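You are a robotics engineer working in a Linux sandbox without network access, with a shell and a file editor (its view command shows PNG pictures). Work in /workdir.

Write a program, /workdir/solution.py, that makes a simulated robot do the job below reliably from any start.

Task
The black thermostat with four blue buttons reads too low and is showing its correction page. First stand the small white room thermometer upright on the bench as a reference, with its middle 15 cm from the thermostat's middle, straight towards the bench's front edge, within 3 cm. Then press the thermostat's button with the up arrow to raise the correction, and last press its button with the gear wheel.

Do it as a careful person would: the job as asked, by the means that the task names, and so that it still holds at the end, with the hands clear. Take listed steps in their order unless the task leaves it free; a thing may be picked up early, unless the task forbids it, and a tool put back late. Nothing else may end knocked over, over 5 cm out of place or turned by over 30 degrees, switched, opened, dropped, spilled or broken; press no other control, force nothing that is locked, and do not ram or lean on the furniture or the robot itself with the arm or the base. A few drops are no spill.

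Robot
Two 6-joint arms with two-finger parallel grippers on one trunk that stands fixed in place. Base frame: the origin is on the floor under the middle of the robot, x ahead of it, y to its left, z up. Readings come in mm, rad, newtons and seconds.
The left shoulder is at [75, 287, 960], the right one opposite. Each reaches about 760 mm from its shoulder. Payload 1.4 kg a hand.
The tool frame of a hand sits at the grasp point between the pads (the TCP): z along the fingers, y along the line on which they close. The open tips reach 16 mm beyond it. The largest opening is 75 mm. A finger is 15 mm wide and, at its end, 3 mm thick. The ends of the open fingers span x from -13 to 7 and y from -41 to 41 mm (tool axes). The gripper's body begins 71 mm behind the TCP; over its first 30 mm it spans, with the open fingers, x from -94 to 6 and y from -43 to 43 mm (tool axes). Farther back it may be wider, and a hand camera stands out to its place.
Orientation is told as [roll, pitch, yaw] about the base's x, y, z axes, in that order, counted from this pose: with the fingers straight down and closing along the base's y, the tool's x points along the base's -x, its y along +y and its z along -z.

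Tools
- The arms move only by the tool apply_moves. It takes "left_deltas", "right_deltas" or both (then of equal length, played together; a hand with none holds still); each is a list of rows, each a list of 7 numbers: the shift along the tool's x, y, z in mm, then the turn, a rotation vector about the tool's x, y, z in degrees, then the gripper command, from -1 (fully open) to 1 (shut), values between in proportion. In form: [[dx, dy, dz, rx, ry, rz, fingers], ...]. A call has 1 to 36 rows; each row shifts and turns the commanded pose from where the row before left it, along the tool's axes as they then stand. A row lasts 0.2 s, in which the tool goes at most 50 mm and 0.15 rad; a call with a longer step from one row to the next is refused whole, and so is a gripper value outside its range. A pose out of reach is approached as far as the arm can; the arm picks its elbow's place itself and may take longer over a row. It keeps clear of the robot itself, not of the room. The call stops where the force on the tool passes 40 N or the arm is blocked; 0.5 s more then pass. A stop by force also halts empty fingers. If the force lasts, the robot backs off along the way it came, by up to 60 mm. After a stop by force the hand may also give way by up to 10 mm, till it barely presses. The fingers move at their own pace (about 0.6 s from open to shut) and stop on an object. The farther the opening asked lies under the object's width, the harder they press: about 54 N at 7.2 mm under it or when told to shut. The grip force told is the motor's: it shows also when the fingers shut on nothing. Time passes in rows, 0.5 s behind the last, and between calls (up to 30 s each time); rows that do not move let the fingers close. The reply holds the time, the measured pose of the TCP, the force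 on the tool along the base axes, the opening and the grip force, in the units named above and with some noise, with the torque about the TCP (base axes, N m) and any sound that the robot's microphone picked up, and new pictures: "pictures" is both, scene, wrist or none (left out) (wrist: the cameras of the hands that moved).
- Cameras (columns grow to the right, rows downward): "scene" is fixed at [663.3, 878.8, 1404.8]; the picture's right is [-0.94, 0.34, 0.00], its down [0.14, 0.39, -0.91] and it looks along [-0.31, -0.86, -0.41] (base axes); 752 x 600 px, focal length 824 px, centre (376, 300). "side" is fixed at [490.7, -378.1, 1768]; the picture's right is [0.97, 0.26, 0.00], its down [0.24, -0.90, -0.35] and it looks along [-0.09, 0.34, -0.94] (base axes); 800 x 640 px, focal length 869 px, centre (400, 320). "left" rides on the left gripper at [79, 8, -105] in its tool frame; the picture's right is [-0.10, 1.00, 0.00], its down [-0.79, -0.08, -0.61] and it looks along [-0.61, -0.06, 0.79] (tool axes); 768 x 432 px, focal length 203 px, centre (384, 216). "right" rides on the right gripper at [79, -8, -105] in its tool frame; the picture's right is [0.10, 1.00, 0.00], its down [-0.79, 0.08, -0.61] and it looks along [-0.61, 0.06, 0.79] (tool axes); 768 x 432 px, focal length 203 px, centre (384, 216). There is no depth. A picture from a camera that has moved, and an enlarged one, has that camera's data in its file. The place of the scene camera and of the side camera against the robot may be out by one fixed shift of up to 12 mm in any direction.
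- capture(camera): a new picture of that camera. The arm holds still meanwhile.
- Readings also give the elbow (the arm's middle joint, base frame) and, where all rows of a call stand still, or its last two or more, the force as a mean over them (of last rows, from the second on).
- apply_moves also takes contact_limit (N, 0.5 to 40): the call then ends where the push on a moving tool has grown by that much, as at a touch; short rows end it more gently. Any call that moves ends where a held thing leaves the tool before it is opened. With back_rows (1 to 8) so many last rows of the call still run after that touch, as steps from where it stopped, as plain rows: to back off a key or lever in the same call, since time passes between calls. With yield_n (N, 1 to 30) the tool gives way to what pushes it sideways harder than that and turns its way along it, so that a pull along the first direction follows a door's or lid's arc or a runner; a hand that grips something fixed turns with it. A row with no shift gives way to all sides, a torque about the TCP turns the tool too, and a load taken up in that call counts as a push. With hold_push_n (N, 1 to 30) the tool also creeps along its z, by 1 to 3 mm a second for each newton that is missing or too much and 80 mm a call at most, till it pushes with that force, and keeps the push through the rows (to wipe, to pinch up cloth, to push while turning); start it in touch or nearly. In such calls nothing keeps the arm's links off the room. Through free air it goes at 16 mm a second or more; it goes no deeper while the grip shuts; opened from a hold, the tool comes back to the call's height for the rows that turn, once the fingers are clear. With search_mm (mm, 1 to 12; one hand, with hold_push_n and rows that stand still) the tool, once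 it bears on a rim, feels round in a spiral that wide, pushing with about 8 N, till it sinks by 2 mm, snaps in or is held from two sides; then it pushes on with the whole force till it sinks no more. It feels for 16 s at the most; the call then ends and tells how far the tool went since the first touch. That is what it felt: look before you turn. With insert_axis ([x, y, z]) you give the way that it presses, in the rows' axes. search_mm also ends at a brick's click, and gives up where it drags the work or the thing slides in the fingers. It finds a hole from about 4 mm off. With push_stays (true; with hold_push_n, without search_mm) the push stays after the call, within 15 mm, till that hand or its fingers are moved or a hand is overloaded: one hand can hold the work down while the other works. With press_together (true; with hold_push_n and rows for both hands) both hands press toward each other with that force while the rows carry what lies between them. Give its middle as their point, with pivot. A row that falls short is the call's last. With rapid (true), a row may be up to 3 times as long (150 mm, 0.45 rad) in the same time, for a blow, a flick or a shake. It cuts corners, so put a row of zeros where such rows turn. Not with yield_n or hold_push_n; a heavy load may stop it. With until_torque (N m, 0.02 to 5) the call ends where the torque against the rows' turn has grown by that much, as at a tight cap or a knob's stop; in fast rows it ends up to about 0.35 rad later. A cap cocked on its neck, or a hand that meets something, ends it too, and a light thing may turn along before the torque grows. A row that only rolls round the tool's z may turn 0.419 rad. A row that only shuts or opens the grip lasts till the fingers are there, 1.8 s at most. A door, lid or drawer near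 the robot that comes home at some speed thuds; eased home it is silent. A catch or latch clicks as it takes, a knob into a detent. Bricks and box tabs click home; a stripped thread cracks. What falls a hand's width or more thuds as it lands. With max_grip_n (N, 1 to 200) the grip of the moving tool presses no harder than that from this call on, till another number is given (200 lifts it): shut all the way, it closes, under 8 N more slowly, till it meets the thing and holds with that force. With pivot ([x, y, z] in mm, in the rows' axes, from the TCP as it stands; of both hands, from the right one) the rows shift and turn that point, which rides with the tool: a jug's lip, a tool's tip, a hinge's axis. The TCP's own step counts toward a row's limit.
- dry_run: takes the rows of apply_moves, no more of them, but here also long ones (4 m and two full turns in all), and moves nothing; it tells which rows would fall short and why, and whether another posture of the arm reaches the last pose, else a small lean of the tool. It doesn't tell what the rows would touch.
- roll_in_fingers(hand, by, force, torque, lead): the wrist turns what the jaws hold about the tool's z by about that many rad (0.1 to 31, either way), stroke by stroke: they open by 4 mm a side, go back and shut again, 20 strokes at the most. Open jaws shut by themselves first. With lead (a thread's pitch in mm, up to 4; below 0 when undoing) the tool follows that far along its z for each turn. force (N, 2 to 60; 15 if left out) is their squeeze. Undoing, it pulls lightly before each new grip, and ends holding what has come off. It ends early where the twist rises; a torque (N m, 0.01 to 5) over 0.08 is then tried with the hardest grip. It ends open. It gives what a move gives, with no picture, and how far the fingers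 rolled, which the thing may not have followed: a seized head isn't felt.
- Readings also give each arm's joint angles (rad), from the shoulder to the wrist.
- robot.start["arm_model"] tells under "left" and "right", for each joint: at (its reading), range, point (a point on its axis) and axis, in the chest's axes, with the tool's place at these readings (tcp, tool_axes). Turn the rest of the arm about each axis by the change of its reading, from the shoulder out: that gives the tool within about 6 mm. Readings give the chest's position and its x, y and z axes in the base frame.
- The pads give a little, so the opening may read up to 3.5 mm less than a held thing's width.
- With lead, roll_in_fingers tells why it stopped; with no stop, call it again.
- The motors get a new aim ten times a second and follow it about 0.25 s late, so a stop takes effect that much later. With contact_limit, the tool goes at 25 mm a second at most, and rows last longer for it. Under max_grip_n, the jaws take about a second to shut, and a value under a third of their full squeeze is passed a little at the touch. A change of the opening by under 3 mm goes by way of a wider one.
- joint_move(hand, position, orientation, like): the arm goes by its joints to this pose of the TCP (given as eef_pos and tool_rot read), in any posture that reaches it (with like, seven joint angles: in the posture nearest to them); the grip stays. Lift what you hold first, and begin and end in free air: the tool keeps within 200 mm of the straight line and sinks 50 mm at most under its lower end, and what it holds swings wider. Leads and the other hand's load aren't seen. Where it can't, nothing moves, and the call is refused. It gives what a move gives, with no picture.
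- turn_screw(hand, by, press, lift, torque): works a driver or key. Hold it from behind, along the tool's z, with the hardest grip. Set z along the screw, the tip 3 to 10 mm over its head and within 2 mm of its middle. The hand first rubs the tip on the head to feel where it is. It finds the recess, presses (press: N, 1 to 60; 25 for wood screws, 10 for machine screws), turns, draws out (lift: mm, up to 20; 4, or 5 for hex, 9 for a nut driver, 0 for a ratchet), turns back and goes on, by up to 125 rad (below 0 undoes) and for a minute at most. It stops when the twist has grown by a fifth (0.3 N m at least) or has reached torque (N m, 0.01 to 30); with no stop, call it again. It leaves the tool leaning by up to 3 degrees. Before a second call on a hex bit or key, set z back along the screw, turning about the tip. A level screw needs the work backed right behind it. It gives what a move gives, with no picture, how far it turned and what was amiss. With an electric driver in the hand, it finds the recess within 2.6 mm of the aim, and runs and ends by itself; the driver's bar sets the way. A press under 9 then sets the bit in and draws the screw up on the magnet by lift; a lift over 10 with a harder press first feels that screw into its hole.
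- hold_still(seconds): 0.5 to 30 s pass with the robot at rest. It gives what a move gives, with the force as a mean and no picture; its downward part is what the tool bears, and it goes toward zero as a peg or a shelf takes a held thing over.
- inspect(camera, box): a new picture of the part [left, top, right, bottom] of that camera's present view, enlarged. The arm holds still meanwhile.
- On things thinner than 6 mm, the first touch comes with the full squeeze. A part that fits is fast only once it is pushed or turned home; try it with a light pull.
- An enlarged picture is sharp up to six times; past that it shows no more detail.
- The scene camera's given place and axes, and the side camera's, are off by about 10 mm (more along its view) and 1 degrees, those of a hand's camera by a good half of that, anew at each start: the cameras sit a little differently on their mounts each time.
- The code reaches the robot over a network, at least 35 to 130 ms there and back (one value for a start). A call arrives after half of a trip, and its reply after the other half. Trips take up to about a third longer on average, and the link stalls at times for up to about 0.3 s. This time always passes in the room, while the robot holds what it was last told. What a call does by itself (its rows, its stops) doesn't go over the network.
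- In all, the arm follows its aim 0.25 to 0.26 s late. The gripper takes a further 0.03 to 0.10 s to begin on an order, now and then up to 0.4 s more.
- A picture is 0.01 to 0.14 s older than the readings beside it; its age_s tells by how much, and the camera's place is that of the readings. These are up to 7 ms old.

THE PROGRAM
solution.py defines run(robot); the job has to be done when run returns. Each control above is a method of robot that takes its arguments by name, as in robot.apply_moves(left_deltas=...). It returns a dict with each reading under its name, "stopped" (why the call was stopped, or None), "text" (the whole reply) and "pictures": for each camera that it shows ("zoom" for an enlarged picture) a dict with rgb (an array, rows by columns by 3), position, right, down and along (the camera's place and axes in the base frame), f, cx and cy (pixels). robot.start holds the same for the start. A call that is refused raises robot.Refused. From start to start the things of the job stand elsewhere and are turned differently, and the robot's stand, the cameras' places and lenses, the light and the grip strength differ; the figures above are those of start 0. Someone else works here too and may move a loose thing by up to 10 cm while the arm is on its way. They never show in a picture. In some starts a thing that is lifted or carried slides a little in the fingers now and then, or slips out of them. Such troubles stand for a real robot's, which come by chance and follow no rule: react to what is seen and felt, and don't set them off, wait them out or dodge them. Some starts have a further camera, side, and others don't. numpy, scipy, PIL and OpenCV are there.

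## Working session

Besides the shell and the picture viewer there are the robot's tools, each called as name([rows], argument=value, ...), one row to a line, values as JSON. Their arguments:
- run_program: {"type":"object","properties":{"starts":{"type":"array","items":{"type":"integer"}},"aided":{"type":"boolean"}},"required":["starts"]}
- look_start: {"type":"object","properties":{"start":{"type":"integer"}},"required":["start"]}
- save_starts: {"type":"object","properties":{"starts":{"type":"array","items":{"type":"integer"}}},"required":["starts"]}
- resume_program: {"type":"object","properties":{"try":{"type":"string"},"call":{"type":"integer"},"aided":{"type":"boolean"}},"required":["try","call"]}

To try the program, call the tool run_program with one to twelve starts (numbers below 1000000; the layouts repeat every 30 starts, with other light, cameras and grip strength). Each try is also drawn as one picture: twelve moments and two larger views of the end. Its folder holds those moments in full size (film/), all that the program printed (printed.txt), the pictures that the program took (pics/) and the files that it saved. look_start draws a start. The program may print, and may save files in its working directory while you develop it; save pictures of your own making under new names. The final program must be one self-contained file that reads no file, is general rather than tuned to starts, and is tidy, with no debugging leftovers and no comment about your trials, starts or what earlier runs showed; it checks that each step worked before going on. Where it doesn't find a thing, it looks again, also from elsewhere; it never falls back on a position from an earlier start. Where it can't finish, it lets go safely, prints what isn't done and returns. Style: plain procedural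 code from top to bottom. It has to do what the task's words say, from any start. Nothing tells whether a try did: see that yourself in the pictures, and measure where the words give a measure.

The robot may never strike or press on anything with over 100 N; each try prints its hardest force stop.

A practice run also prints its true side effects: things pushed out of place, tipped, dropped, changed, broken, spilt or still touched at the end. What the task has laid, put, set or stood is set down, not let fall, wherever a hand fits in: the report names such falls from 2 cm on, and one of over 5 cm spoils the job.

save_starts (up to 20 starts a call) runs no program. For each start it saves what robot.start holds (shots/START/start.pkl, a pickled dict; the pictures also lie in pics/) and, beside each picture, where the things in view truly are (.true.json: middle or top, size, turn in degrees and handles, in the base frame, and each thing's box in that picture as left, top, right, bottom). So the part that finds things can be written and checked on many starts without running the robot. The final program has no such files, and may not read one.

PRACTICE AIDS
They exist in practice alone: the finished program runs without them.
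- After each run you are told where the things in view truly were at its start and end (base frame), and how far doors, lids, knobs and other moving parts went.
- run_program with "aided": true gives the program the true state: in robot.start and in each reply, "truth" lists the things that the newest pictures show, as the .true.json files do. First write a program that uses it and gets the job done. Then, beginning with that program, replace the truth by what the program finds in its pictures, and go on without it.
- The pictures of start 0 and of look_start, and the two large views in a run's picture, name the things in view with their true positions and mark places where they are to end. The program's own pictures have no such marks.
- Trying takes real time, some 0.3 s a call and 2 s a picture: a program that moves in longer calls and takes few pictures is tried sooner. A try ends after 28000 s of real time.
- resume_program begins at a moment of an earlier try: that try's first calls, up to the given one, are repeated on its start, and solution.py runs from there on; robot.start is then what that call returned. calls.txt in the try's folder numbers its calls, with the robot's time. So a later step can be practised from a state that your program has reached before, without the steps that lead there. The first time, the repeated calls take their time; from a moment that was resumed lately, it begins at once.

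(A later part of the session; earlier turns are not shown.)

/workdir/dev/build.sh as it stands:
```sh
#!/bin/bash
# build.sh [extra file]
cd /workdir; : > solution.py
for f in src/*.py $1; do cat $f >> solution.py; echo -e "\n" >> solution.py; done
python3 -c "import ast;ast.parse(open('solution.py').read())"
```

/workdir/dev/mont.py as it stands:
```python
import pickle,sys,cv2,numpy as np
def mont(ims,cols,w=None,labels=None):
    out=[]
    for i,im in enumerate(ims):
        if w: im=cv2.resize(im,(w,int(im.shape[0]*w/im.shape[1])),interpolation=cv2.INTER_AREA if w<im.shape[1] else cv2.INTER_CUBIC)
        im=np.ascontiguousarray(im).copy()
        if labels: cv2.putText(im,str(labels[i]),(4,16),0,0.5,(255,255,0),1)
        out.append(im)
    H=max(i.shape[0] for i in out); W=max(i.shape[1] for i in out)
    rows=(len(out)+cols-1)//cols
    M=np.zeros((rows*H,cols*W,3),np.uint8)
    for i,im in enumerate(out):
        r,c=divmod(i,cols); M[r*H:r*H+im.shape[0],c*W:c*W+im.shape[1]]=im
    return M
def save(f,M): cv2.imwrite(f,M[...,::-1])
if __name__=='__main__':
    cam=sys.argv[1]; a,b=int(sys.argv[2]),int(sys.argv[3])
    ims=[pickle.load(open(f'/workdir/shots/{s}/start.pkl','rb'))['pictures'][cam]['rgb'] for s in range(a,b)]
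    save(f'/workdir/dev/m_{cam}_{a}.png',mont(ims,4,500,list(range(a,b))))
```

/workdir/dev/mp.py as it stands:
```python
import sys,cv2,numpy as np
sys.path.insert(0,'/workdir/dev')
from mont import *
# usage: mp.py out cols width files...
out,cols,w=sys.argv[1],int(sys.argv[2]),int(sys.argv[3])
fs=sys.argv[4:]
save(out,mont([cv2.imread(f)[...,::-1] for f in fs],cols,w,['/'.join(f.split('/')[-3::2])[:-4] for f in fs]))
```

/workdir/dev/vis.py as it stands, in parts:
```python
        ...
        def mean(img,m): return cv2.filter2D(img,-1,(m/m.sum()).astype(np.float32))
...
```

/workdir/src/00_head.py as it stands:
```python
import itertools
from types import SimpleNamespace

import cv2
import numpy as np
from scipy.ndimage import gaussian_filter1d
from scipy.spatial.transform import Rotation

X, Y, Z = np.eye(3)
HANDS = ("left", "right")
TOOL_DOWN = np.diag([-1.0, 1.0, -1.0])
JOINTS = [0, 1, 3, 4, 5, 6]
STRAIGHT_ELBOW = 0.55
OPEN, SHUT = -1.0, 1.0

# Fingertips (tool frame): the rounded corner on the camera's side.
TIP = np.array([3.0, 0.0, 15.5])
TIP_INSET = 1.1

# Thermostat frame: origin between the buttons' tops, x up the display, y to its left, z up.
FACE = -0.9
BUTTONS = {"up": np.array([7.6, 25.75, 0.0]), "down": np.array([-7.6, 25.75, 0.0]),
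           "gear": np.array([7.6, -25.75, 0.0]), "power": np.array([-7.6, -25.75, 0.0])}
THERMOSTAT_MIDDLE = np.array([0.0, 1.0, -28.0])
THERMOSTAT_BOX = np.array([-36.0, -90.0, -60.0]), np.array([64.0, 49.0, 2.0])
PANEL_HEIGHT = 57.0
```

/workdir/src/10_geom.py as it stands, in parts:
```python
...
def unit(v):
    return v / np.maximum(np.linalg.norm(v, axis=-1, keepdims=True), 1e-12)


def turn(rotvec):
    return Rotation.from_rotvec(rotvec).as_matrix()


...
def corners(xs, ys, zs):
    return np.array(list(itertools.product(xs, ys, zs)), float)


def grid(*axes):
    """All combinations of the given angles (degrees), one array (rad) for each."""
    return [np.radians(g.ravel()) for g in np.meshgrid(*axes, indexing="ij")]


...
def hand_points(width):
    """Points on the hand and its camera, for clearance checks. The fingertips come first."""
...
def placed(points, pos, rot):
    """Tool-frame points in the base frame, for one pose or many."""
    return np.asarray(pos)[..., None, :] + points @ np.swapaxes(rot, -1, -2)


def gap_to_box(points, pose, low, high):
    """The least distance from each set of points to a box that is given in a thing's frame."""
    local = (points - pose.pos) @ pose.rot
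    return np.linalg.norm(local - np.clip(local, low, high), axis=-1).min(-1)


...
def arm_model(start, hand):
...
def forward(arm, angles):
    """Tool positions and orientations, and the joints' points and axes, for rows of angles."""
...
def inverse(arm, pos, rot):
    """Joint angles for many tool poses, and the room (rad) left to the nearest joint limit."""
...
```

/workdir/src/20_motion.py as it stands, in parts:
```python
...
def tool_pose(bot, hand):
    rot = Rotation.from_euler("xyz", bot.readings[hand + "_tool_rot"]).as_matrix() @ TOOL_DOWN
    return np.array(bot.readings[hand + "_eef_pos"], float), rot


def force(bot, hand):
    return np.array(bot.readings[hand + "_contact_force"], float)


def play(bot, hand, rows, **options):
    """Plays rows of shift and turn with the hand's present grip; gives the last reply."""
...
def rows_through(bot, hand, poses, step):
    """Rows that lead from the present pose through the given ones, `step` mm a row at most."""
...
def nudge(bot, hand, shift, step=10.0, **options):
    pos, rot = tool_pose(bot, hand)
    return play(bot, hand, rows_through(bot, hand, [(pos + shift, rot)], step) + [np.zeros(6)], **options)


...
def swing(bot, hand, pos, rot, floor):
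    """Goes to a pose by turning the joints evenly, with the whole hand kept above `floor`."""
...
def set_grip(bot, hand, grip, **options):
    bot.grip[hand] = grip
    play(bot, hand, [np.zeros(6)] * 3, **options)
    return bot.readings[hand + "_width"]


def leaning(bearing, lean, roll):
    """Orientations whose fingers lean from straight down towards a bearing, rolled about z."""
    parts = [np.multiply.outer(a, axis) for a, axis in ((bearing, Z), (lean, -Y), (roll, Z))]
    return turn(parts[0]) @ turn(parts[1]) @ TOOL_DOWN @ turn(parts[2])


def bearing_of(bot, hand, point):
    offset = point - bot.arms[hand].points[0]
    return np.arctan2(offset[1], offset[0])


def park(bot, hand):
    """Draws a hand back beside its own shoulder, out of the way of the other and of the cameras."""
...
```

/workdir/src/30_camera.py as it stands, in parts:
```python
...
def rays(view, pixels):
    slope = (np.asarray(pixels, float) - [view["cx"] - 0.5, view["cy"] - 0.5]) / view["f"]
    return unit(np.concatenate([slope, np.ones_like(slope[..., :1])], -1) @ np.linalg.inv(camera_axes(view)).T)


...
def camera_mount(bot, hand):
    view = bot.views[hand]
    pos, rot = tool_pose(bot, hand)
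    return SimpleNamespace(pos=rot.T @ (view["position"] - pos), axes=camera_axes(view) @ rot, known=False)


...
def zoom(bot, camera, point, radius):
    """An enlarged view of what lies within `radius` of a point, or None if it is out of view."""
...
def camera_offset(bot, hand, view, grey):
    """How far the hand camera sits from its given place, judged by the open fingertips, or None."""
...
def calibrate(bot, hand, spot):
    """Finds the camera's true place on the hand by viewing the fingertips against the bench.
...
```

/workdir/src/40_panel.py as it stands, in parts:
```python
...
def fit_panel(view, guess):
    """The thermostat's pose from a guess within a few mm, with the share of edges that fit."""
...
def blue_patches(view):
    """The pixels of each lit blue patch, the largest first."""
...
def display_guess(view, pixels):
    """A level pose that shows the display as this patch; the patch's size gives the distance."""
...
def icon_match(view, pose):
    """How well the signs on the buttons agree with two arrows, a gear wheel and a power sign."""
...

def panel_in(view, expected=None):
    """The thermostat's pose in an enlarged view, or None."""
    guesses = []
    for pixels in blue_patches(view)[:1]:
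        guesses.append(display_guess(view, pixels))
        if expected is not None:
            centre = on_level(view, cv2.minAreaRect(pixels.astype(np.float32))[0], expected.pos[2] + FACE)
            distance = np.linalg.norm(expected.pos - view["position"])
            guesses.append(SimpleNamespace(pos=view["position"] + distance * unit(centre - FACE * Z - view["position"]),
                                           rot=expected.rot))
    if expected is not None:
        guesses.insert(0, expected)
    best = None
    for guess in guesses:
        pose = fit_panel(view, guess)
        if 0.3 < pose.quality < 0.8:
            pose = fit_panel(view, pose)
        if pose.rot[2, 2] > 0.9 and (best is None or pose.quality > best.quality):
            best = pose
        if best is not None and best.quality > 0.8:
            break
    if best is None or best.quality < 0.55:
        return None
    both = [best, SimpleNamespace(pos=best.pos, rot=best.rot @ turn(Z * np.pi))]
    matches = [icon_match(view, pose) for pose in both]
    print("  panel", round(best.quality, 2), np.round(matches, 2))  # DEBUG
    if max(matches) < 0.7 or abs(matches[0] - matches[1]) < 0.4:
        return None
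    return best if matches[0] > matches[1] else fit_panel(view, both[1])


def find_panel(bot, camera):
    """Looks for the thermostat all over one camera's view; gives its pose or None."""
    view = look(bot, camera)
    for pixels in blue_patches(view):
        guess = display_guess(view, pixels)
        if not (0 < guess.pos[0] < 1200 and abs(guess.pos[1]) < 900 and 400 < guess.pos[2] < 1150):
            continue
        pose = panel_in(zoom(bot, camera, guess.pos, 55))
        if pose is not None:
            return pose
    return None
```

run_program(starts=[28])

```text
start 28: the program ran to its end; ended at 290 s after 137 calls; force stops 0; side effects: none; picture: runs/006_start28/film.png
truly, at the start (base frame, mm): room thermometer middle [469.0, -128.0, 829.0], turned 1.0 degrees; work bench top [650.0, 150.0, 800.0], turned -90.0 degrees; up arrow button middle [594.0, 113.0, 855.0], slid to -0.0 (shut 0.0, open 1.0); settings button middle [594.0, 61.0, 855.0], slid to -0.0 (shut 0.0, open 1.0); down arrow button middle [579.0, 113.0, 855.0], slid to -0.0 (shut 0.0, open 1.0); power button middle [579.0, 61.0, 855.0], slid to -0.0 (shut 0.0, open 1.0); thermostat middle [586.0, 88.0, 828.0], turned -90.0 degrees; heater lead middle [503.0, -53.0, 816.0]; heater lock ring middle [580.0, 36.0, 832.0], turned to 0.0 degrees (shut 0.0, open 360.0); heater plug middle [580.0, 25.0, 832.0], turned 93.0 degrees; unit button middle [469.0, -134.0, 858.0], slid to -0.0 (shut 0.0, open 2.0); sensor housing middle [628.0, 89.0, 829.0], slid to 0.0 (shut 0.0, open 0.0); sensor cap middle [641.0, 89.0, 829.0], turned -90.0 degrees; pencil middle [630.0, -462.0, 804.0], turned -4.0 degrees; fan lock ring middle [565.0, -125.0, 808.0], turned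 to 360.0 degrees (shut 0.0, open 360.0); fan plug middle [566.0, -135.0, 807.0], turned 6.0 degrees
truly, at the end (base frame, mm): room thermometer middle [469.0, -128.0, 829.0], turned 1.0 degrees; work bench top [650.0, 150.0, 800.0], turned -90.0 degrees; up arrow button middle [596.0, 111.0, 855.0], slid to -0.0 (shut 0.0, open 1.0); settings button middle [595.0, 60.0, 855.0], slid to -0.0 (shut 0.0, open 1.0); power button middle [580.0, 60.0, 855.0], slid to -0.0 (shut 0.0, open 1.0); heater lock ring middle [580.0, 35.0, 832.0], turned to 0.0 degrees (shut 0.0, open 360.0); down arrow button middle [580.0, 112.0, 855.0], slid to -0.0 (shut 0.0, open 1.0); heater plug middle [580.0, 24.0, 832.0], turned 96.0 degrees; thermostat middle [587.0, 87.0, 828.0], turned -91.0 degrees; sensor housing middle [629.0, 87.0, 829.0], slid to 0.0 (shut 0.0, open 0.0); sensor cap middle [642.0, 87.0, 829.0], turned -91.0 degrees; supply lead middle [691.0, 73.0, 807.0]; heater lead middle [504.0, -53.0, 816.0]; fan lock ring middle [565.0, -125.0, 808.0], turned to 360.0 degrees (shut 0.0, open 360.0); fan plug middle [566.0, -135.0, 807.0], turned 6.0 degrees; unit button middle [469.0, -134.0, 858.0], slid to -0.0 (shut 0.0, open 2.0)
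truly, parts that move: up arrow button slides from 0 (shut) to 1 (open) mm: -0 at the start, -0 to 0.8 on the way, -0 at the end; settings button slides from 0 (shut) to 1 (open) mm: -0 at the start, -0 to 0.8 on the way, -0 at the end; down arrow button slides from 0 (shut) to 1 (open) mm: -0 at the start, -0 to -0 on the way, -0 at the end; power button slides from 0 (shut) to 1 (open) mm: -0 at the start, -0 to -0 on the way, -0 at the end; heater lock ring turns from 0 (shut) to 360 (open) degrees: 0 at the start, 0 to 0 on the way, 0 at the end; unit button slides from 0 (shut) to 2 (open) mm: -0 at the start, -0 to -0 on the way, -0 at the end; sensor housing slides from 0 (shut) to 0 (open) mm: 0 at the start, 0 to 0 on the way, 0 at the end; fan lock ring turns from 0 (shut) to 360 (open) degrees: 360 at the start, 360 to 360 on the way, 360 at the end
1.93 858.49]
['heard: click']
  panel 0.95 [ 2.3  -1.25]
4 57.2 e [0.27 0.44 3.05] pos [592.2  66.3 875.4] F [ 6.9 -4.7  2.1] panel [591.72  91.48 858.88]
['heard: click']
  panel 0.9 [ 1.64 -0.55]
5 58.3 e [0.8  1.11 2.01] pos [592.   65.9 874.9] F [ 6.8 -4.2  2.3] panel [591.01  90.4  859.31]
[]
  panel 0.91 [ 1.62 -0.54]
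6 59.4 e [0.65 0.9  2.24] pos [591.9  65.2 875. ] F [ 5.8 -2.7  2.4] panel [591.1   89.91 859.21]
[]
  panel 0.92 [ 1.62 -0.55]
7 60.4 e [0.7  0.96 2.27] pos [591.8  64.8 875.1] F [ 6.  -3.7  1.6] panel [590.95  89.45 859.28]
[]
  panel 0.91 [ 1.63 -0.56]
8 61.5 e [0.63 0.88 2.39] pos [591.7  64.  875.1] F [ 5.1 -2.7  1.4] panel [591.01  88.72 859.16]
[]
  panel 0.91 [ 1.61 -0.54]
9 62.6 e [0.62 0.88 2.41] pos [591.5  63.6 875.1] F [ 6.7 -3.5  2. ] panel [590.82  88.32 859.14]
[]
  panel 0.94 [ 2.29 -1.23]
10 63.6 e [0.39 0.56 2.95] pos [591.4  63.5 875.4] F [ 6.2 -3.5  1.1] panel [591.04  88.54 858.99]
['heard: click']
  panel 0.9 [ 1.61 -0.53]
11 64.7 e [0.77 1.05 2.16] pos [591.1  63.  874.8] F [ 5.5 -2.3  3. ] panel [590.35  87.55 859.1 ]
[]
  panel 0.92 [ 1.61 -0.53]
12 65.8 e [0.65 0.94 2.32] pos [591.1  62.9 874.9] F [ 5.8 -2.1  1.4] panel [590.45  87.56 859.04]
[]
  panel 0.93 [ 1.6  -0.53]
13 66.8 e [0.52 0.74 2.54] pos [591.   62.7 875. ] F [ 5.5 -1.5  1.4] panel [590.51  87.59 858.96]
[]
  panel 0.92 [ 1.59 -0.52]
14 67.9 e [0.48 0.68 2.53] pos [591.   62.5 874.9] F [ 6.9 -1.4  2.4] panel [590.54  87.5  858.89]
[]
  panel 0.88 [ 1.62 -0.55]
15 69.0 e [0.65 0.88 1.88] pos [591.1  62.7 874.5] F [ 6.8 -3.7  3. ] panel [590.48  87.49 859.13]
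[]
  panel 0.87 [ 1.6  -0.54]
16 70.0 e [0.54 0.72 2.19] pos [590.8  62.3 874.7] F [ 4.8 -1.4  2.4] panel [590.45  87.31 859.07]
[]
  panel 0.86 [ 1.57 -0.54]
17 71.1 e [0.53 0.66 2.19] pos [590.7  62.2 874.7] F [ 5.4 -1.1  2.5] panel [590.41  87.27 859.06]
[]
  panel 0.88 [ 1.57 -0.53]
18 72.2 e [0.37 0.48 2.13] pos [590.6  62.  874.3] F [ 6.9 -1.6  3.6] panel [590.46  87.25 858.78]
[]
  panel 0.86 [ 1.56 -0.55]
19 73.3 e [0.55 0.61 1.98] pos [591.   60.7 874.2] F [ 6.9 -1.3  3.5] panel [590.81  85.83 858.79]
[]
  panel 0.86 [ 1.56 -0.55]
20 74.3 e [0.49 0.53 2.01] pos [591.   60.5 874.2] F [ 7.2 -2.1  3.4] panel [590.91  85.73 858.81]
[]
  panel 0.87 [ 1.56 -0.54]
21 75.4 e [0.22 0.28 2.2 ] pos [590.9  60.4 873.9] F [ 6.  -2.   4.4] panel [591.09  85.85 858.42]
[]
  panel 0.95 [ 2.86 -1.71]
78.1
  panel 0.96 [ 2.87 -1.69]
78.1
  panel 0.95 [ 2.87 -1.7 ]
78.1
  panel 0.96 [ 2.88 -1.71]
78.1
```

```bash
cd /workdir/runs/006_start28; grep -v "  panel\|^\[\]" printed.txt | cut -c1-100 | head -48; python3 /workdir/dev/mp.py /workdir/dev/v.png 12 160 d_up*.png d_gear*.png d_z*.png
```

```text
scene [574.49  83.11 856.88]
side [593.2   83.25 849.55]
(np.float64(30.95238777237365), 'left', array([[ 0.38,  0.89,  0.25],
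       [ 0.87, -0.24, -0.43],
       [-0.32,  0.38, -0.87]]), array([ 0.32, -0.38,  0.87]))
  offset left [5.93 5.02 0.65] 0.33
  offset left [5.77 5.05 0.72] 0.41
(np.float64(30.95238777237365), 'left', array([[ 0.38,  0.89,  0.25],
       [ 0.87, -0.24, -0.43],
       [-0.32,  0.38, -0.87]]), array([ 0.32, -0.38,  0.87]))
True
0 13.0 e [ 3.59  5.73 35.38] pos [594.9 114.1 907.3] F [-7.   2.5 -0.6] panel [588.74  78.95 857.22]
1 14.4 e [ 6.27  4.21 21.32] pos [596.6 109.8 893.4] F [ 0.6 -0.7  0.5] panel [587.45  76.39 857.21]
2 15.5 e [-3.91 -0.69  5.67] pos [587.  105.3 879.1] F [ 7.9 -0.3 -0.2] panel [587.28  76.38 858.84]
3 16.5 e [-0.71 -1.72 10.78] pos [590.1 104.8 883.4] F [-2.9  1.3 -1.2] panel [587.59  77.01 857.94]
4 17.7 e [ 1.28 -2.4  11.57] pos [592.6 105.9 883.7] F [ 0.8 -1.2  3.2] panel [588.34  78.83 857.4 ]
5 18.7 e [-1.28 -1.61  2.27] pos [590.5 107.1 874.8] F [ 0.5 -0.4  1.2] panel [588.39  79.17 857.81]
6 19.8 e [-1.04 -1.26  2.36] pos [590.8 107.6 874.9] F [-1.4  0.  -0.4] panel [588.39  79.31 857.81]
7 20.9 e [-0.95 -1.26  2.43] pos [590.6 107.7 875. ] F [-3.6  0.1  0. ] panel [588.05  79.38 857.87]
8 21.9 e [1.73 1.01 5.44] pos [593.2 109.9 877.7] F [-7.   1.  -0.7] panel [588.12  79.4  857.47]
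9 23.0 e [1.76 0.73 5.53] pos [593.2 109.6 877.8] F [-0.6  0.5  0.5] panel [588.12  79.4  857.47]
10 24.0 e [0.44 0.55 3.37] pos [592.  109.5 875.6] F [ 3.6 -1.4  2.4] panel [588.12  79.4  857.47]
['heard: click']
11 25.1 e [0.45 0.17 2.87] pos [592.  109.1 875.1] F [ 6.4 -1.6  1.6] panel [588.12  79.4  857.47]
12 26.3 e [0.61 0.17 2.99] pos [592.1 109.1 875.2] F [ 5.6 -1.5  1.4] panel [588.12  79.4  857.47]
13 27.4 e [ 1.59 -0.3   2.88] pos [593.  108.6 875.1] F [ 6.5 -2.3  3.2] panel [588.12  79.4  857.47
14 28.6 e [ 1.52 -0.55  3.04] pos [592.8 108.4 875.2] F [ 6.5 -1.2  2.5] panel [588.12  79.4  857.47
15 29.7 e [ 1.53 -0.48  3.39] pos [592.7 108.5 875.5] F [ 5.5 -1.7  1.8] panel [588.12  79.4  857.47
16 30.8 e [ 1.49 -0.39  3.51] pos [592.6 108.6 875.6] F [ 6.  -1.2  1.5] panel [588.12  79.4  857.47
17 32.0 e [ 1.17 -0.45  3.47] pos [592.2 108.6 875.5] F [ 5.9 -2.1  0.3] panel [588.12  79.4  857.47
18 33.1 e [ 0.49 -0.39  3.8 ] pos [591.5 108.7 875.8] F [ 6.4 -1.6  1.4] panel [588.12  79.4  857.47
['heard: click']
19 34.3 e [ 0.56 -0.09  3.3 ] pos [591.6 109.  875.3] F [ 7.  -0.8  1.4] panel [588.12  79.4  857.47
20 35.4 e [0.8  0.65 3.11] pos [591.8 109.7 875.1] F [10.8 -3.7  1.1] panel [588.12  79.4  857.47]
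21 36.6 e [ 0.21 -0.54  3.08] pos [591.1 108.6 875. ] F [ 5.5 -2.   2.6] panel [588.12  79.4  857.47
39.3
39.3
39.3
39.3
(np.float64(30.95238777237365), 'left', array([[-0.34, -0.81,  0.48],
       [-0.88,  0.45,  0.13],
       [-0.32, -0.38, -0.87]]), array([0.32, 0.38, 0.87]))
True
0 52.5 e [ -2.42 -11.64  46.46] pos [588.4  51.6 918.5] F [-0.4  1.   0.1] panel [591.45  90.15 859.
1 54.0 e [-3.26 -1.55 10.58] pos [589.   64.  883.5] F [ 4.5 -2.   0.7] panel [592.03  91.4  859.39]
2 55.1 e [-0.47  0.08 14.41] pos [591.7  65.5 886.7] F [-3.3  0.7 -1.1] panel [591.92  91.48 858.76]
3 56.1 e [ 3.22 -0.86 15.34] pos [595.5  64.9 887.2] F [ 2.4 -2.   0.4] panel [592.23  91.93 858.49]
['heard: click']
```

View /workdir/dev/v.png

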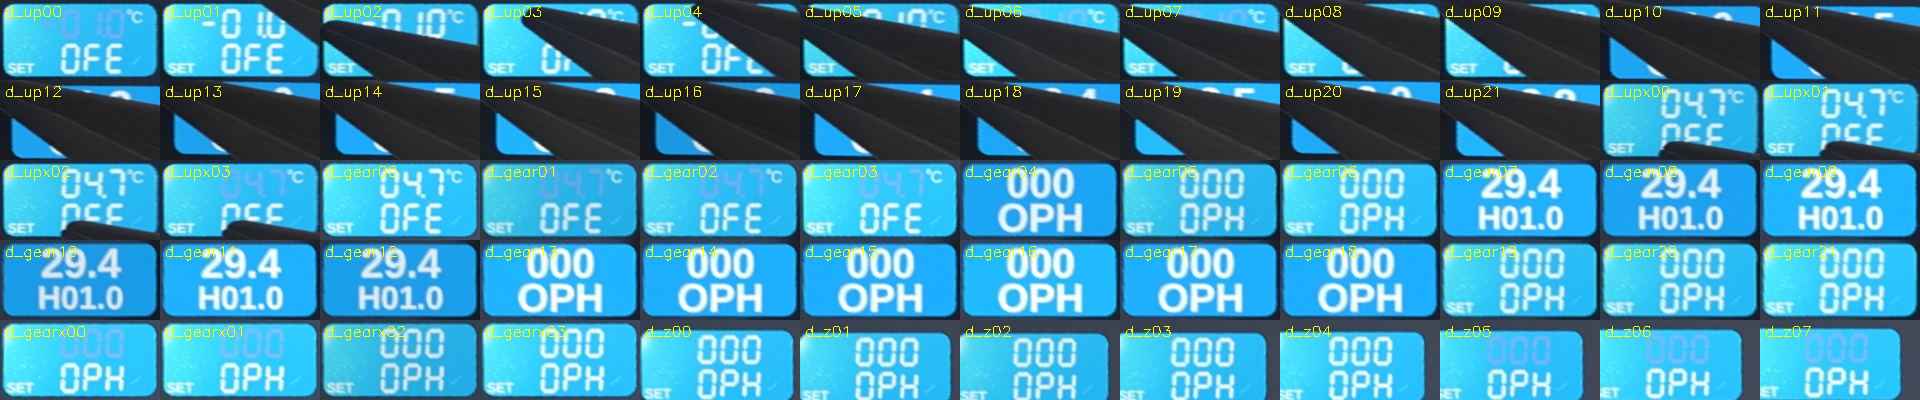

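```bash
cd /workdir; python3 - <<'E'
s=open('src/40_panel.py').read()
i=s.index('def panel_in'); j=s.index('def find_panel')
s=s[:i]+'''def panel_in(view, expected=None):
    """The thermostat's pose in an enlarged view, or None."""
    if view is None:
        return None
    guesses = [] if expected is None else [expected]
    for pixels in blue_patches(view)[:1]:
        if expected is not None:
            centre = rays(view, cv2.minAreaRect(pixels.astype(np.float32))[0])
            distance = np.linalg.norm(expected.pos - view["position"])
            guesses.append(SimpleNamespace(pos=view["position"] + distance * centre - FACE * Z, rot=expected.rot))
        guesses.append(display_guess(view, pixels))
    best = None
    for guess in guesses:
        pose = fit_panel(view, guess)
        if 0.3 < pose.quality < 0.85:
            pose = fit_panel(view, pose)
        if pose.rot[2, 2] > 0.9 and (best is None or pose.quality > best.quality):
            best = pose
        if best is not None and best.quality > 0.8:
            break
    print("  panel", best and round(best.quality, 2))  # DEBUG
    if best is None or best.quality < 0.6:
        return None
    turned = SimpleNamespace(pos=best.pos, rot=best.rot @ turn(Z * np.pi))
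    if expected is None:
        lead = icon_match(view, best) - icon_match(view, turned)
    else:
        lead = best.rot[:, 0] @ expected.rot[:, 0]
    if abs(lead) < 0.7:
        return None
    return best if lead > 0 else fit_panel(view, turned)


'''+s[j:]
open('src/40_panel.py','w').write(s)
E
cat > src/70_press.py <<'E'
# ---------------------------------------------------------------- pressing

def touch_point(down):
    """The point of the shut fingers that touches first, for a direction in the tool frame."""
    return TIP + TIP_BULGE * down + Y * TIP_INSET * np.tanh(8 * down[..., 1:2])


def press_plan(bot, panel, button, meter):
    """The hand and orientation that put a corner of the fingertips on a button, in good view."""
    target = panel.pos + panel.rot @ BUTTONS[button]
    up = panel.rot[:, 2]
    face = placed(corners((-8, 0, 8), np.linspace(-28, 28, 9), (FACE,)), panel.pos, panel.rot)
    plans = []
    for hand in HANDS:
        bearing, lean, roll = grid(range(-40, 41, 10), range(15, 66, 5), range(-110, 111, 10))
        rots = leaning(bearing + bearing_of(bot, hand, target), lean, roll)
        rots = rots[np.abs(-up @ rots[..., 0].T - 0.4) < 0.13]
        down = -up @ rots
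        pos = target - np.einsum("nij,nj->ni", rots, touch_point(down))
        mount = bot.mounts[hand].pos
        steepness = -down @ unit(mount - TIP)
        sights = (face - pos[:, None]) @ rots - mount
        crossing = mount + sights * (TIP[0] - mount[0]) / sights[..., :1]
        covered = (np.abs(crossing[..., 1]) < 4 + 0.3 * (TIP[2] - crossing[..., 2])) & (crossing[..., 2] < TIP[2])
        points = placed(hand_points(0.0)[8:], pos, rots)
        gap = gap_to_box(points, panel, *THERMOSTAT_BOX)
        if meter is not None:
            gap = np.minimum(gap, gap_to_box(points, meter, *METER_BOX) - 12)
        room = np.minimum(inverse(bot.arms[hand], pos, rots)[1], inverse(bot.arms[hand], pos + 35 * up, rots)[1])
        score = (steepness - 0.2 * np.abs(down[:, 1]) - 0.8 * covered.mean(1) + 0.4 * np.minimum(room, 0.45)
                 + 0.08 * bot.mounts[hand].known)
        score[(room < 0.1) | (gap < 8) | (steepness < 0.25)] = -np.inf
        best = score.argmax()
        print("  plan", hand, score[best].round(2), down[best].round(2), steepness[best].round(2), room[best].round(2), gap[best].round())  # DEBUG
        if np.isfinite(score[best]):
            plans.append((score[best], hand, rots[best]))
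    return max(plans, key=lambda plan: plan[0])[1:] if plans else (None, None)


def creep(bot, hand, shift, down):
    """Shifts the hand, and arrives with every joint turning the way it will when going `down`.

    The joints' friction then acts the same each time, so small corrections come true and the
    stroke that follows runs straight.
    """
    angles = np.array(bot.readings[hand + "_joint angles"])[JOINTS][None]
    here, here_rot, points, axes = forward(bot.arms[hand], angles)
    jacobian = np.concatenate([np.cross(axes[0], here - points[0]), axes[0]], 1).T
    stroke = np.linalg.solve(jacobian, np.r_[14 * down, 0, 0, 0])
    back, back_rot, _, _ = forward(bot.arms[hand], angles - np.sign(stroke) * np.maximum(np.abs(stroke), SLACK))
    pos, rot = tool_pose(bot, hand)
    away = back[0] - here[0]
    away -= down * max(0.0, away @ down + 12)
    poses = [(pos + shift + away, back_rot[0] @ here_rot[0].T @ rot), (pos + shift, rot)]
    return play(bot, hand, rows_through(bot, hand, poses, 8.0) + [np.zeros(6)])


def tip_offset(bot, hand, panel, button):
    """Sees the thermostat anew; gives its pose and the fingertips' place against a button."""
    panel = panel_in(zoom(bot, hand, panel.pos, 45), panel)
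    if panel is None:
        return None, None
    pos, rot = tool_pose(bot, hand)
    tip = pos + rot @ touch_point(-panel.rot[:, 2] @ rot)
    return panel, (tip - panel.pos) @ panel.rot - BUTTONS[button]


def tap(bot, hand, depth, down):
    """One short stroke and back, too brief to count as holding; tells whether a click was heard."""
    way = np.r_[down @ tool_pose(bot, hand)[1], 0, 0, 0]
    rows = [way * depth / 3] * 3 + [way * 0] + [way * -15] * 2 + [way * 0]
    return "click" in play(bot, hand, rows)["text"]
E
cat >> src/00_head.py <<'E'
TIP_BULGE = 0.4
SLACK = np.array([0.014, 0.02, 0.02, 0.03, 0.03, 0.03])
METER_BOX = np.array([-33.0, -13.0, 0.0]), np.array([33.0, 25.0, 61.0])
E
cat > dev/exp_press.py <<'E'
def setup(robot):
    start = robot.start
    bot = SimpleNamespace(robot=robot, readings=dict(start), views=dict(start["pictures"]),
                          arms={h: arm_model(start, h) for h in HANDS}, grip={h: OPEN for h in HANDS}, bench=800.)
    bot.mounts = {h: camera_mount(bot, h) for h in HANDS}
    return bot
def run(robot):
    import pickle
    np.set_printoptions(suppress=True,precision=2)
    bot=setup(robot)
    panel=find_panel(bot,'side') or find_panel(bot,'scene')
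    hand,R=press_plan(bot,panel,'up',None)
    park(bot,'right' if hand=='left' else 'left')
    assert calibrate(bot,hand,panel.pos-[150,0,57])
    for g in (0.0,0.5):
        w=set_grip(bot,hand,g); pos,rot=tool_pose(bot,hand); v=zoom(bot,hand,pos+rot@(TIP-8*Z),36)
        print('width',w,camera_offset(bot,hand,v,cv2.GaussianBlur(v["rgb"].mean(2).astype(np.float32), (0, 0), 1.0)))
    set_grip(bot,hand,SHUT)
    name='up'
    print(swing(bot,hand,panel.pos+panel.rot@BUTTONS[name]+Z*45-R@TIP,R,880))
    for off in [(0,0),(2,0),(4,0),(-2,0),(-4,0),(0,2),(0,4),(0,-2),(0,-4),(0,0)]:
        for i in range(7):
            new,e=tip_offset(bot,hand,panel,name)
            if new is None: nudge(bot,hand,Z*10); continue
            panel=new; e[:2]-=off
            print('   ',i,e)
            if i>0 and np.hypot(*e[:2])<0.6 and 4.5<e[2]<8: break
            creep(bot,hand,panel.rot@([0,0,14 if i==0 else 6]-e),-panel.rot[:,2])
        down=-panel.rot[:,2]
        way=np.r_[down @ tool_pose(bot, hand)[1], 0, 0, 0]
        r=play(bot,hand,[way*(e[2]+1)/3]*3+[way*0])
        _,e2=tip_offset(bot,hand,panel,name)
        print('OFF',off,'e',e,'pressed',e2,'click' in r['text'],force(bot,hand),'d',down@tool_pose(bot,hand)[1])
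        if off==(0,0):
            for cam in ('scene','side'):
                if cam in bot.views: zoom(bot,cam,panel.pos,45)
        nudge(bot,hand,Z*20)
E
dev/build.sh dev/exp_press.py
```

```text
(no output)
```

run_program(starts=[28,13,9], aided=true)

```text
start 28: the program ran to its end; ended at 133 s after 139 calls; force stops 0; side effects: none; picture: runs/007_start28/film.png
truly, at the start (base frame, mm): room thermometer middle [469.0, -128.0, 829.0], turned 1.0 degrees; work bench top [650.0, 150.0, 800.0], turned -90.0 degrees; up arrow button middle [594.0, 113.0, 855.0], slid to -0.0 (shut 0.0, open 1.0); settings button middle [594.0, 61.0, 855.0], slid to -0.0 (shut 0.0, open 1.0); down arrow button middle [579.0, 113.0, 855.0], slid to -0.0 (shut 0.0, open 1.0); power button middle [579.0, 61.0, 855.0], slid to -0.0 (shut 0.0, open 1.0); thermostat middle [586.0, 88.0, 828.0], turned -90.0 degrees; heater lead middle [503.0, -53.0, 816.0]; heater lock ring middle [580.0, 36.0, 832.0], turned to 0.0 degrees (shut 0.0, open 360.0); heater plug middle [580.0, 25.0, 832.0], turned 93.0 degrees; unit button middle [469.0, -134.0, 858.0], slid to -0.0 (shut 0.0, open 2.0); sensor housing middle [628.0, 89.0, 829.0], slid to 0.0 (shut 0.0, open 0.0); sensor cap middle [641.0, 89.0, 829.0], turned -90.0 degrees; pencil middle [630.0, -462.0, 804.0], turned -4.0 degrees; fan lock ring middle [565.0, -125.0, 808.0], turned to 360.0 degrees (shut 0.0, open 360.0); fan plug middle [566.0, -135.0, 807.0], turned 6.0 degrees
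truly, at the end (base frame, mm): room thermometer middle [469.0, -128.0, 829.0], turned 1.0 degrees; work bench top [650.0, 150.0, 800.0], turned -90.0 degrees; up arrow button middle [599.0, 112.0, 855.0], slid to -0.0 (shut 0.0, open 1.0); settings button middle [596.0, 60.0, 855.0], slid to -0.0 (shut 0.0, open 1.0); down arrow button middle [583.0, 112.0, 855.0], slid to -0.0 (shut 0.0, open 1.0); thermostat middle [589.0, 87.0, 828.0], turned -92.0 degrees; power button middle [582.0, 61.0, 855.0], slid to -0.0 (shut 0.0, open 1.0); sensor housing middle [631.0, 86.0, 829.0], slid to 0.0 (shut 0.0, open 0.0); sensor cap middle [645.0, 86.0, 829.0], turned -92.0 degrees; output socket middle [581.0, 39.0, 832.0], slid to 0.0 (shut 0.0, open 0.0); heater lock ring middle [581.0, 36.0, 832.0], turned to 0.0 degrees (shut 0.0, open 360.0); heater plug middle [581.0, 25.0, 832.0], turned 98.0 degrees; supply lead middle [690.0, 73.0, 807.0]; heater lead middle [503.0, -53.0, 816.0]; fan lock ring middle [565.0, -125.0, 808.0], turned to 360.0 degrees (shut 0.0, open 360.0); fan plug middle [566.0, -135.0, 807.0], turned 6.0 degrees
truly, parts that move: up arrow button slides from 0 (shut) to 1 (open) mm: -0 at the start, -0 to 0.8 on the way, -0 at the end; settings button slides from 0 (shut) to 1 (open) mm: -0 at the start, -0 to -0 on the way, -0 at the end; down arrow button slides from 0 (shut) to 1 (open) mm: -0 at the start, -0 to -0 on the way, -0 at the end; power button slides from 0 (shut) to 1 (open) mm: -0 at the start, -0 to -0 on the way, -0 at the end; heater lock ring turns from 0 (shut) to 360 (open) degrees: 0 at the start, 0 to 0 on the way, 0 at the end; unit button slides from 0 (shut) to 2 (open) mm: -0 at the start, -0 to -0 on the way, -0 at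 the end; sensor housing slides from 0 (shut) to 0 (open) mm: 0 at the start, 0 to 0 on the way, 0 at the end; fan lock ring turns from 0 (shut) to 360 (open) degrees: 360 at the start, 360 to 360 on the way, 360 at the end
[-1.6   0.14  1.28]
  panel 0.94
OFF (2, 0) e [-1.6   0.14  1.28] pressed [3.09 0.34 6.65] False [ 0.  -0.8  1.7] d [0.29 0.41 0.87]
  panel 0.94
    0 [-1.76  1.09 17.23]
  panel 0.94
    1 [ 1.84 -0.74 24.21]
  panel 0.94
    2 [-0.53  1.02  5.46]
  panel 0.94
    3 [0.06 0.28 5.5 ]
  panel 0.94
OFF (4, 0) e [0.06 0.28 5.5 ] pressed [3.88 0.38 1.07] False [-0.4  0.7  1.5] d [0.29 0.41 0.86]
  panel 0.94
    0 [3.99 1.58 8.5 ]
  panel 0.94
    1 [ 0.08 -1.58 15.29]
  panel 0.94
    2 [0.19 0.82 7.76]
  panel 0.95
    3 [0.16 0.51 7.31]
  panel 0.94
OFF (-2, 0) e [0.16 0.51 7.31] pressed [-0.14  0.03  4.81] False [-0.2 -1.1  1.5] d [0.29 0.4  0.87]
  panel 0.94
    0 [ 1.82  1.4  12.74]
  panel 0.94
    1 [ 1.56 -0.44 18.49]
  panel 0.94
    2 [-0.44  0.02  6.98]
  panel 0.94
OFF (-4, 0) e [-0.44  0.02  6.98] pressed [-3.74 -0.15  3.73] False [ 0.3 -1.3  1.2] d [0.29 0.41 0.87]
  panel 0.94
    0 [-5.75 -0.64 11.72]
  panel 0.94
    1 [ 2.96 -1.45 29.2 ]
  panel 0.94
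    2 [-1.02  0.68  1.39]
  panel 0.94
    3 [ 0.6  -0.71  8.01]
  panel 0.94
    4 [-0.45  0.1   5.99]
  panel 0.94
OFF (0, 2) e [-0.45  0.1   5.99] pressed [0.02 3.12 1.26] False [-0.4 -1.1  0.5] d [0.29 0.4  0.87]
  panel 0.94
    0 [-3.17  0.29  6.91]
  panel 0.94
    1 [ 3.96 -1.77 29.  ]
  panel 0.94
    2 [-1.14  0.35  3.49]
  panel 0.95
    3 [0.02 0.16 4.92]
  panel 0.95
OFF (0, 4) e [0.02 0.16 4.92] pressed [0.09 4.16 1.54] False [ 1.5 -1.4  2.3] d [0.29 0.41 0.86]
  panel 0.94
    0 [-1.3   7.14 10.08]
  panel 0.94
    1 [ 1.7  -1.13 24.87]
  panel 0.94
    2 [ 0.79 -0.09  6.84]
  panel 0.94
    3 [-1.65  0.17  1.75]
  panel 0.94
    4 [ 1.06  1.15 10.34]
  panel 0.94
    5 [0.5  0.01 5.92]
  panel 0.91
OFF (0, -2) e [0.5  0.01 5.92] pressed [ 0.94 -2.16  1.45] True [ 2.4 -0.4  3.6] d [0.3  0.41 0.86]
  panel 0.94
    0 [-3.05  3.39  5.9 ]
  panel 0.94
    1 [ 3.59 -1.98 28.13]
  panel 0.94
    2 [-2.08  1.4   1.25]
  panel 0.94
    3 [-1.9   0.59  8.13]
  panel 0.94
    4 [-0.52  0.02  7.06]
  panel 0.93
OFF (0, -4) e [-0.52  0.02  7.06] pressed [-0.03 -4.12  1.52] True [ 2.  -2.2  2.5] d [0.29 0.41 0.86]
  panel 0.94
    0 [-3.26 -3.05  6.6 ]
  panel 0.94
    1 [ 1.55 -0.89 22.91]
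  panel 0.94
    2 [0.72 0.81 6.8 ]
  panel 0.94
    3 [-0.95  1.62  2.06]
  panel 0.94
    4 [ 0.87 -1.75 10.36]
  panel 0.94
    5 [ 0.13 -0.42  4.44]
  panel 0.94
    6 [-0.17  0.    6.59]
  panel 0.95
OFF (0, 0) e [-0.17  0.    6.59] pressed [0.63 1.02 2.24] False [-0.5 -1.   1.7] d [0.29 0.4  0.87]

start 13: the program crashed; ended at 96 s after 84 calls; force stops 12, the hardest at 40 N; side effects: none; picture: runs/007_start13/film.png
truly, at the start (base frame, mm): room thermometer middle [540.0, -119.0, 829.0], turned -50.0 degrees; work bench top [750.0, 50.0, 800.0], turned -90.0 degrees; up arrow button middle [694.0, 103.0, 857.0], slid to -0.0 (shut 0.0, open 1.0); settings button middle [689.0, 52.0, 856.0], slid to -0.0 (shut 0.0, open 1.0); unit button middle [535.0, -123.0, 858.0], slid to -0.0 (shut 0.0, open 2.0); power button middle [675.0, 53.0, 857.0], slid to -0.0 (shut 0.0, open 1.0); down arrow button middle [679.0, 105.0, 858.0], slid to -0.0 (shut 0.0, open 1.0)
truly, at the end (base frame, mm): room thermometer middle [540.0, -119.0, 829.0], turned -50.0 degrees; work bench top [750.0, 50.0, 800.0], turned -90.0 degrees; up arrow button middle [706.0, 100.0, 855.0], slid to -0.0 (shut 0.0, open 1.0); settings button middle [698.0, 49.0, 855.0], slid to -0.0 (shut 0.0, open 1.0); heater lead middle [677.0, 131.0, 806.0]; down arrow button middle [691.0, 102.0, 855.0], slid to -0.0 (shut 0.0, open 1.0); thermostat middle [694.0, 76.0, 828.0], turned -99.0 degrees; power button middle [683.0, 51.0, 855.0], slid to -0.0 (shut 0.0, open 1.0); output socket middle [680.0, 29.0, 832.0], slid to -0.0 (shut 0.0, open 0.0); heater lock ring middle [680.0, 26.0, 832.0], turned to 0.0 degrees (shut 0.0, open 360.0); sensor housing middle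 [735.0, 71.0, 829.0], slid to 0.0 (shut 0.0, open 0.0); heater plug middle [678.0, 16.0, 832.0], turned 90.0 degrees; sensor cap middle [749.0, 69.0, 829.0], turned -99.0 degrees; supply lead middle [752.0, 9.0, 807.0]; capacitor middle [850.0, 265.0, 807.0], turned -60.0 degrees; unit button middle [535.0, -123.0, 858.0], slid to -0.0 (shut 0.0, open 2.0)
truly, parts that move: up arrow button slides from 0 (shut) to 1 (open) mm: -0 at the start, -0 to -0 on the way, -0 at the end; settings button slides from 0 (shut) to 1 (open) mm: -0 at the start, -0 to -0 on the way, -0 at the end; unit button slides from 0 (shut) to 2 (open) mm: -0 at the start, -0 to -0 on the way, -0 at the end; power button slides from 0 (shut) to 1 (open) mm: -0 at the start, -0 to -0 on the way, -0 at the end; down arrow button slides from 0 (shut) to 1 (open) mm: -0 at the start, -0 to -0 on the way, -0 at the end; output socket slides from 0 (shut) to 0 (open) mm: 0 at the start, 0 to 0 on the way, -0 at the end; heater lock ring turns from 0 (shut) to 360 (open) degrees: 0 at the start, 0 to 0 on the way, 0 at the end; sensor housing slides from 0 (shut) to 0 (open) mm: 0 at the start, 0 to 0 on the way, 0 at the end
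  panel 0.71
  plan left 0.32 [0.32 0.65 0.69] 0.37 0.27 8.0
  plan right -inf [0.29 0.09 0.95] 0.65 -1.0 17.0
  offset left [-4.83 -0.63  3.29] 0.31
  offset left [-4.83 -0.63  3.29] 0.31
  offset left [-1.22 -0.15  2.09] 0.18
width 37.9 [-1.22 -0.15  2.09]
  offset left [-3.52 -0.35  5.84] 0.09
width 19.0 [-3.52 -0.35  5.84]
True
  panel 0.96
    0 [-8.87 -3.04 13.54]
  panel 0.95
    1 [-0.36  6.22  9.17]
  panel 0.94
    2 [ 0.06  1.5  15.33]
  panel 0.95
    3 [2.61 0.3  6.69]
  panel 0.96
    4 [ 2.81 -0.98  0.8 ]
  panel 0.97
    5 [-6.83 -0.28  0.89]
  panel 0.96
    6 [-4.6   0.48  7.15]
  panel 0.95
OFF (0, 0) e [-4.6   0.48  7.15] pressed [ 4.41 -0.22  0.8 ] True [ 9.  -2.7  1.3] d [0.43 0.58 0.69]
  panel 0.94
    0 [-4.57  2.63 12.23]
  panel 0.97
    1 [-16.98   3.06   0.99]
  panel 0.97
    2 [-15.22   2.3    1.53]
  panel 0.97
    3 [-13.28   2.84   1.76]
  panel 0.96
    4 [-14.73   2.58   1.62]
  panel 0.97
    5 [-19.82   5.78   2.96]
  panel 0.95
    6 [-10.73   5.78   3.11]
  panel 0.94
OFF (2, 0) e [-10.73   5.78   3.11] pressed [-14.69   7.07   3.11] False [10.2 -3.7  0.2] d [0.42 0.52 0.74]
  panel 0.97
    0 [-37.66  10.72   1.18]
  panel 0.96
    1 [-31.84   9.49   5.38]
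  panel 0.96
    2 [-31.77   9.5    5.52]
  panel 0.94
    3 [-30.15   9.22   7.21]
  panel 0.95
    4 [-31.91  12.11  12.23]
  panel 0.95
    5 [-35.75  12.89   9.01]
  panel 0.98
    6 [-36.66  12.9    8.43]
  panel 0.96
OFF (4, 0) e [-36.66  12.9    8.43] pressed [-27.48  13.07   0.43] False [14.8 -3.7  0.9] d [0.43 0.43 0.79]
  panel 0.95
    0 [-35.85  14.83  17.12]
  panel 0.96
    1 [-43.5   16.13  -0.81]
  panel 0.92
    2 [-54.76  18.23 -24.27]
  panel 0.84
    3 [-68.35  19.33 -47.69]
  panel 0.76
    4 [-71.09  20.44 -40.99]
  panel 0.86
    5 [-75.51  20.33 -53.8 ]
  panel 0.39
Traceback (most recent call last):
  File "solution.py", line 694, in run
    r=play(bot,hand,[way*(e[2]+1)/3]*3+[way*0])
                          ~^^^
TypeError: 'NoneType' object is not subscriptable

start 9: the program ran to its end; ended at 168 s after 160 calls; force stops 0; side effects: none; picture: runs/007_start9/film.png
truly, at the start (base frame, mm): room thermometer middle [533.0, -14.0, 829.0], turned -92.0 degrees; work bench top [700.0, 100.0, 800.0], turned -90.0 degrees; up arrow button middle [552.0, 212.0, 857.0], slid to -0.0 (shut 0.0, open 1.0); settings button middle [549.0, 161.0, 859.0], slid to -0.0 (shut 0.0, open 1.0); power button middle [534.0, 161.0, 859.0], slid to -0.0 (shut 0.0, open 1.0); down arrow button middle [537.0, 213.0, 857.0], slid to -0.0 (shut 0.0, open 1.0); heater lock ring middle [534.0, 135.0, 837.0], turned to 0.0 degrees (shut 0.0, open 360.0); heater plug middle [533.0, 125.0, 838.0], turned -62.0 degrees; thermostat middle [543.0, 186.0, 831.0], turned -93.0 degrees; unit button middle [527.0, -14.0, 858.0], slid to -0.0 (shut 0.0, open 2.0); sensor housing middle [585.0, 185.0, 833.0], slid to 0.0 (shut 0.0, open 0.0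); sensor cap middle [598.0, 184.0, 833.0], turned -93.0 degrees; heater lead middle [596.0, 206.0, 808.0]; supply lead middle [663.0, 95.0, 807.0]; fan plug middle [616.0, -186.0, 807.0], turned 11.0 degrees; fan lock ring middle [615.0, -175.0, 808.0], turned to 360.0 degrees (shut 0.0, open 360.0)
truly, at the end (base frame, mm): room thermometer middle [533.0, -14.0, 829.0], turned -92.0 degrees; work bench top [700.0, 100.0, 800.0], turned -90.0 degrees; up arrow button middle [550.0, 212.0, 857.0], slid to -0.0 (shut 0.0, open 1.0); settings button middle [548.0, 161.0, 859.0], slid to -0.0 (shut 0.0, open 1.0); down arrow button middle [535.0, 213.0, 857.0], slid to -0.0 (shut 0.0, open 1.0); thermostat middle [542.0, 187.0, 831.0], turned -93.0 degrees; power button middle [533.0, 161.0, 859.0], slid to -0.0 (shut 0.0, open 1.0); sensor housing middle [583.0, 186.0, 833.0], slid to -0.0 (shut 0.0, open 0.0); sensor cap middle [597.0, 185.0, 833.0], turned -93.0 degrees; heater lead middle [596.0, 206.0, 808.0]; output socket middle [533.0, 139.0, 837.0], slid to 0.0 (shut 0.0, open 0.0); heater lock ring middle [533.0, 136.0, 837.0], turned to 0.0 degrees (shut 0.0, open 360.0); heater plug middle [532.0, 125.0, 838.0], turned -62.0 degrees; supply lead middle [663.0, 96.0, 807.0]; unit button middle [527.0, -14.0, 858.0], slid to -0.0 (shut 0.0, open 2.0); capacitor middle [800.0, 315.0, 807.0], turned -60.0 degrees
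truly, parts that move: up arrow button slides from 0 (shut) to 1 (open) mm: -0 at the start, -0 to 0.8 on the way, -0 at the end; settings button slides from 0 (shut) to 1 (open) mm: -0 at the start, -0 to -0 on the way, -0 at the end; power button slides from 0 (shut) to 1 (open) mm: -0 at the start, -0 to -0 on the way, -0 at the end; down arrow button slides from 0 (shut) to 1 (open) mm: -0 at the start, -0 to -0 on the way, -0 at the end; heater lock ring turns from 0 (shut) to 360 (open) degrees: 0 at the start, 0 to 0 on the way, 0 at the end; unit button slides from 0 (shut) to 2 (open) mm: -0 at the start, -0 to -0 on the way, -0 at the end; sensor housing slides from 0 (shut) to 0 (open) mm: 0 at the start, 0 to 0 on the way, -0 at the end; fan lock ring turns from 0 (shut) to 360 (open) degrees: 360 at the start, 360 to 360 on the way, 360 at the end
 (4, 0) e [-1.55  0.66  1.88] pressed [ 5.28 -0.18  7.08] False [-0.8  0.3  1.5] d [ 0.32 -0.11  0.94]
  panel 0.97
    0 [ 6.08 -0.59 19.91]
  panel 0.98
    1 [ 0.3  -0.02 17.48]
  panel 0.98
    2 [ 0.93 -0.03  7.79]
  panel 0.98
    3 [-1.15  0.34  3.6 ]
  panel 0.98
    4 [ 0.92 -1.31 10.22]
  panel 0.98
    5 [0.77 0.44 4.42]
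  panel 0.98
    6 [-1.35  0.88  3.86]
  panel 0.98
OFF (-2, 0) e [-1.35  0.88  3.86] pressed [-2.22  0.07  3.36] False [0.9 1.2 1.7] d [ 0.32 -0.1   0.94]
  panel 0.98
    0 [ 0.6  -0.86 15.51]
  panel 0.98
    1 [ 0.06  0.01 16.18]
  panel 0.98
    2 [ 1.32 -0.39  9.93]
  panel 0.98
    3 [-0.26  0.54  3.49]
  panel 0.98
    4 [ 0.74 -1.04  9.17]
  panel 0.98
    5 [-0.76 -0.77  4.07]
  panel 0.98
    6 [0.82 0.33 7.26]
  panel 0.96
OFF (-4, 0) e [0.82 0.33 7.26] pressed [-3.9   0.12  1.81] True [-1.7  0.6  2.2] d [ 0.32 -0.1   0.94]
  panel 0.98
    0 [-5.69 -1.69 11.36]
  panel 0.97
    1 [ 1.26 -0.78 23.21]
  panel 0.98
    2 [ 0.81 -0.31  6.19]
  panel 0.98
    3 [-0.76  0.16  2.75]
  panel 0.98
    4 [ 0.61 -0.08  7.32]
  panel 0.98
    5 [ 0.02 -0.25  5.84]
  panel 0.93
OFF (0, 2) e [ 0.02 -0.25  5.84] pressed [0.94 1.58 1.98] True [ 3.1 -0.1  3. ] d [ 0.33 -0.11  0.94]
  panel 0.98
    0 [-0.82 -2.28 12.38]
  panel 0.97
    1 [ 0.73 -0.67 16.49]
  panel 0.99
    2 [-0.53  0.64  5.82]
  panel 0.98
    3 [0.31 0.55 7.85]
  panel 0.98
    4 [ 0.04 -0.13  6.57]
  panel 0.99
OFF (0, 4) e [ 0.04 -0.13  6.57] pressed [0.29 3.73 2.56] False [1.2 0.  2.8] d [ 0.32 -0.11  0.94]
  panel 0.98
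    0 [-1.23  5.24 12.53]
  panel 0.98
    1 [ 2.91 -0.85 24.46]
  panel 0.98
    2 [-0.64  0.24  3.43]
  panel 0.98
    3 [ 0.04 -1.02  6.58]
  panel 0.98
    4 [-0.47  0.04  4.85]
  panel 0.98
OFF (0, -2) e [-0.47  0.04  4.85] pressed [ 0.81 -2.11  2.18] False [0.2 0.9 1.5] d [ 0.33 -0.11  0.94]
  panel 0.98
    0 [-1.87  1.75 12.4 ]
  panel 0.97
    1 [ 2.48 -0.1  23.45]
  panel 0.98
    2 [-0.1   0.92  3.28]
  panel 0.98
    3 [0.21 0.01 6.32]
  panel 0.98
OFF (0, -4) e [0.21 0.01 6.32] pressed [-0.15 -4.83  1.71] False [1.4 0.2 2.6] d [ 0.32 -0.11  0.94]
  panel 0.98
    0 [-1.35 -5.   12.12]
  panel 0.97
    1 [ 1.55 -2.02 19.72]
  panel 0.98
    2 [-0.84  0.72  3.69]
  panel 0.98
    3 [ 0.77 -0.22  9.06]
  panel 0.98
    4 [ 0.49 -0.36  5.89]
  panel 0.98
    5 [-0.96  0.    2.8 ]
  panel 0.98
    6 [ 1.16 -0.19  9.39]
  panel 0.93
OFF (0, 0) e [ 1.16 -0.19  9.39] pressed [-1.02  0.28  1.66] True [ 8.1 -1.6  5.9] d [ 0.32 -0.11  0.94]
```

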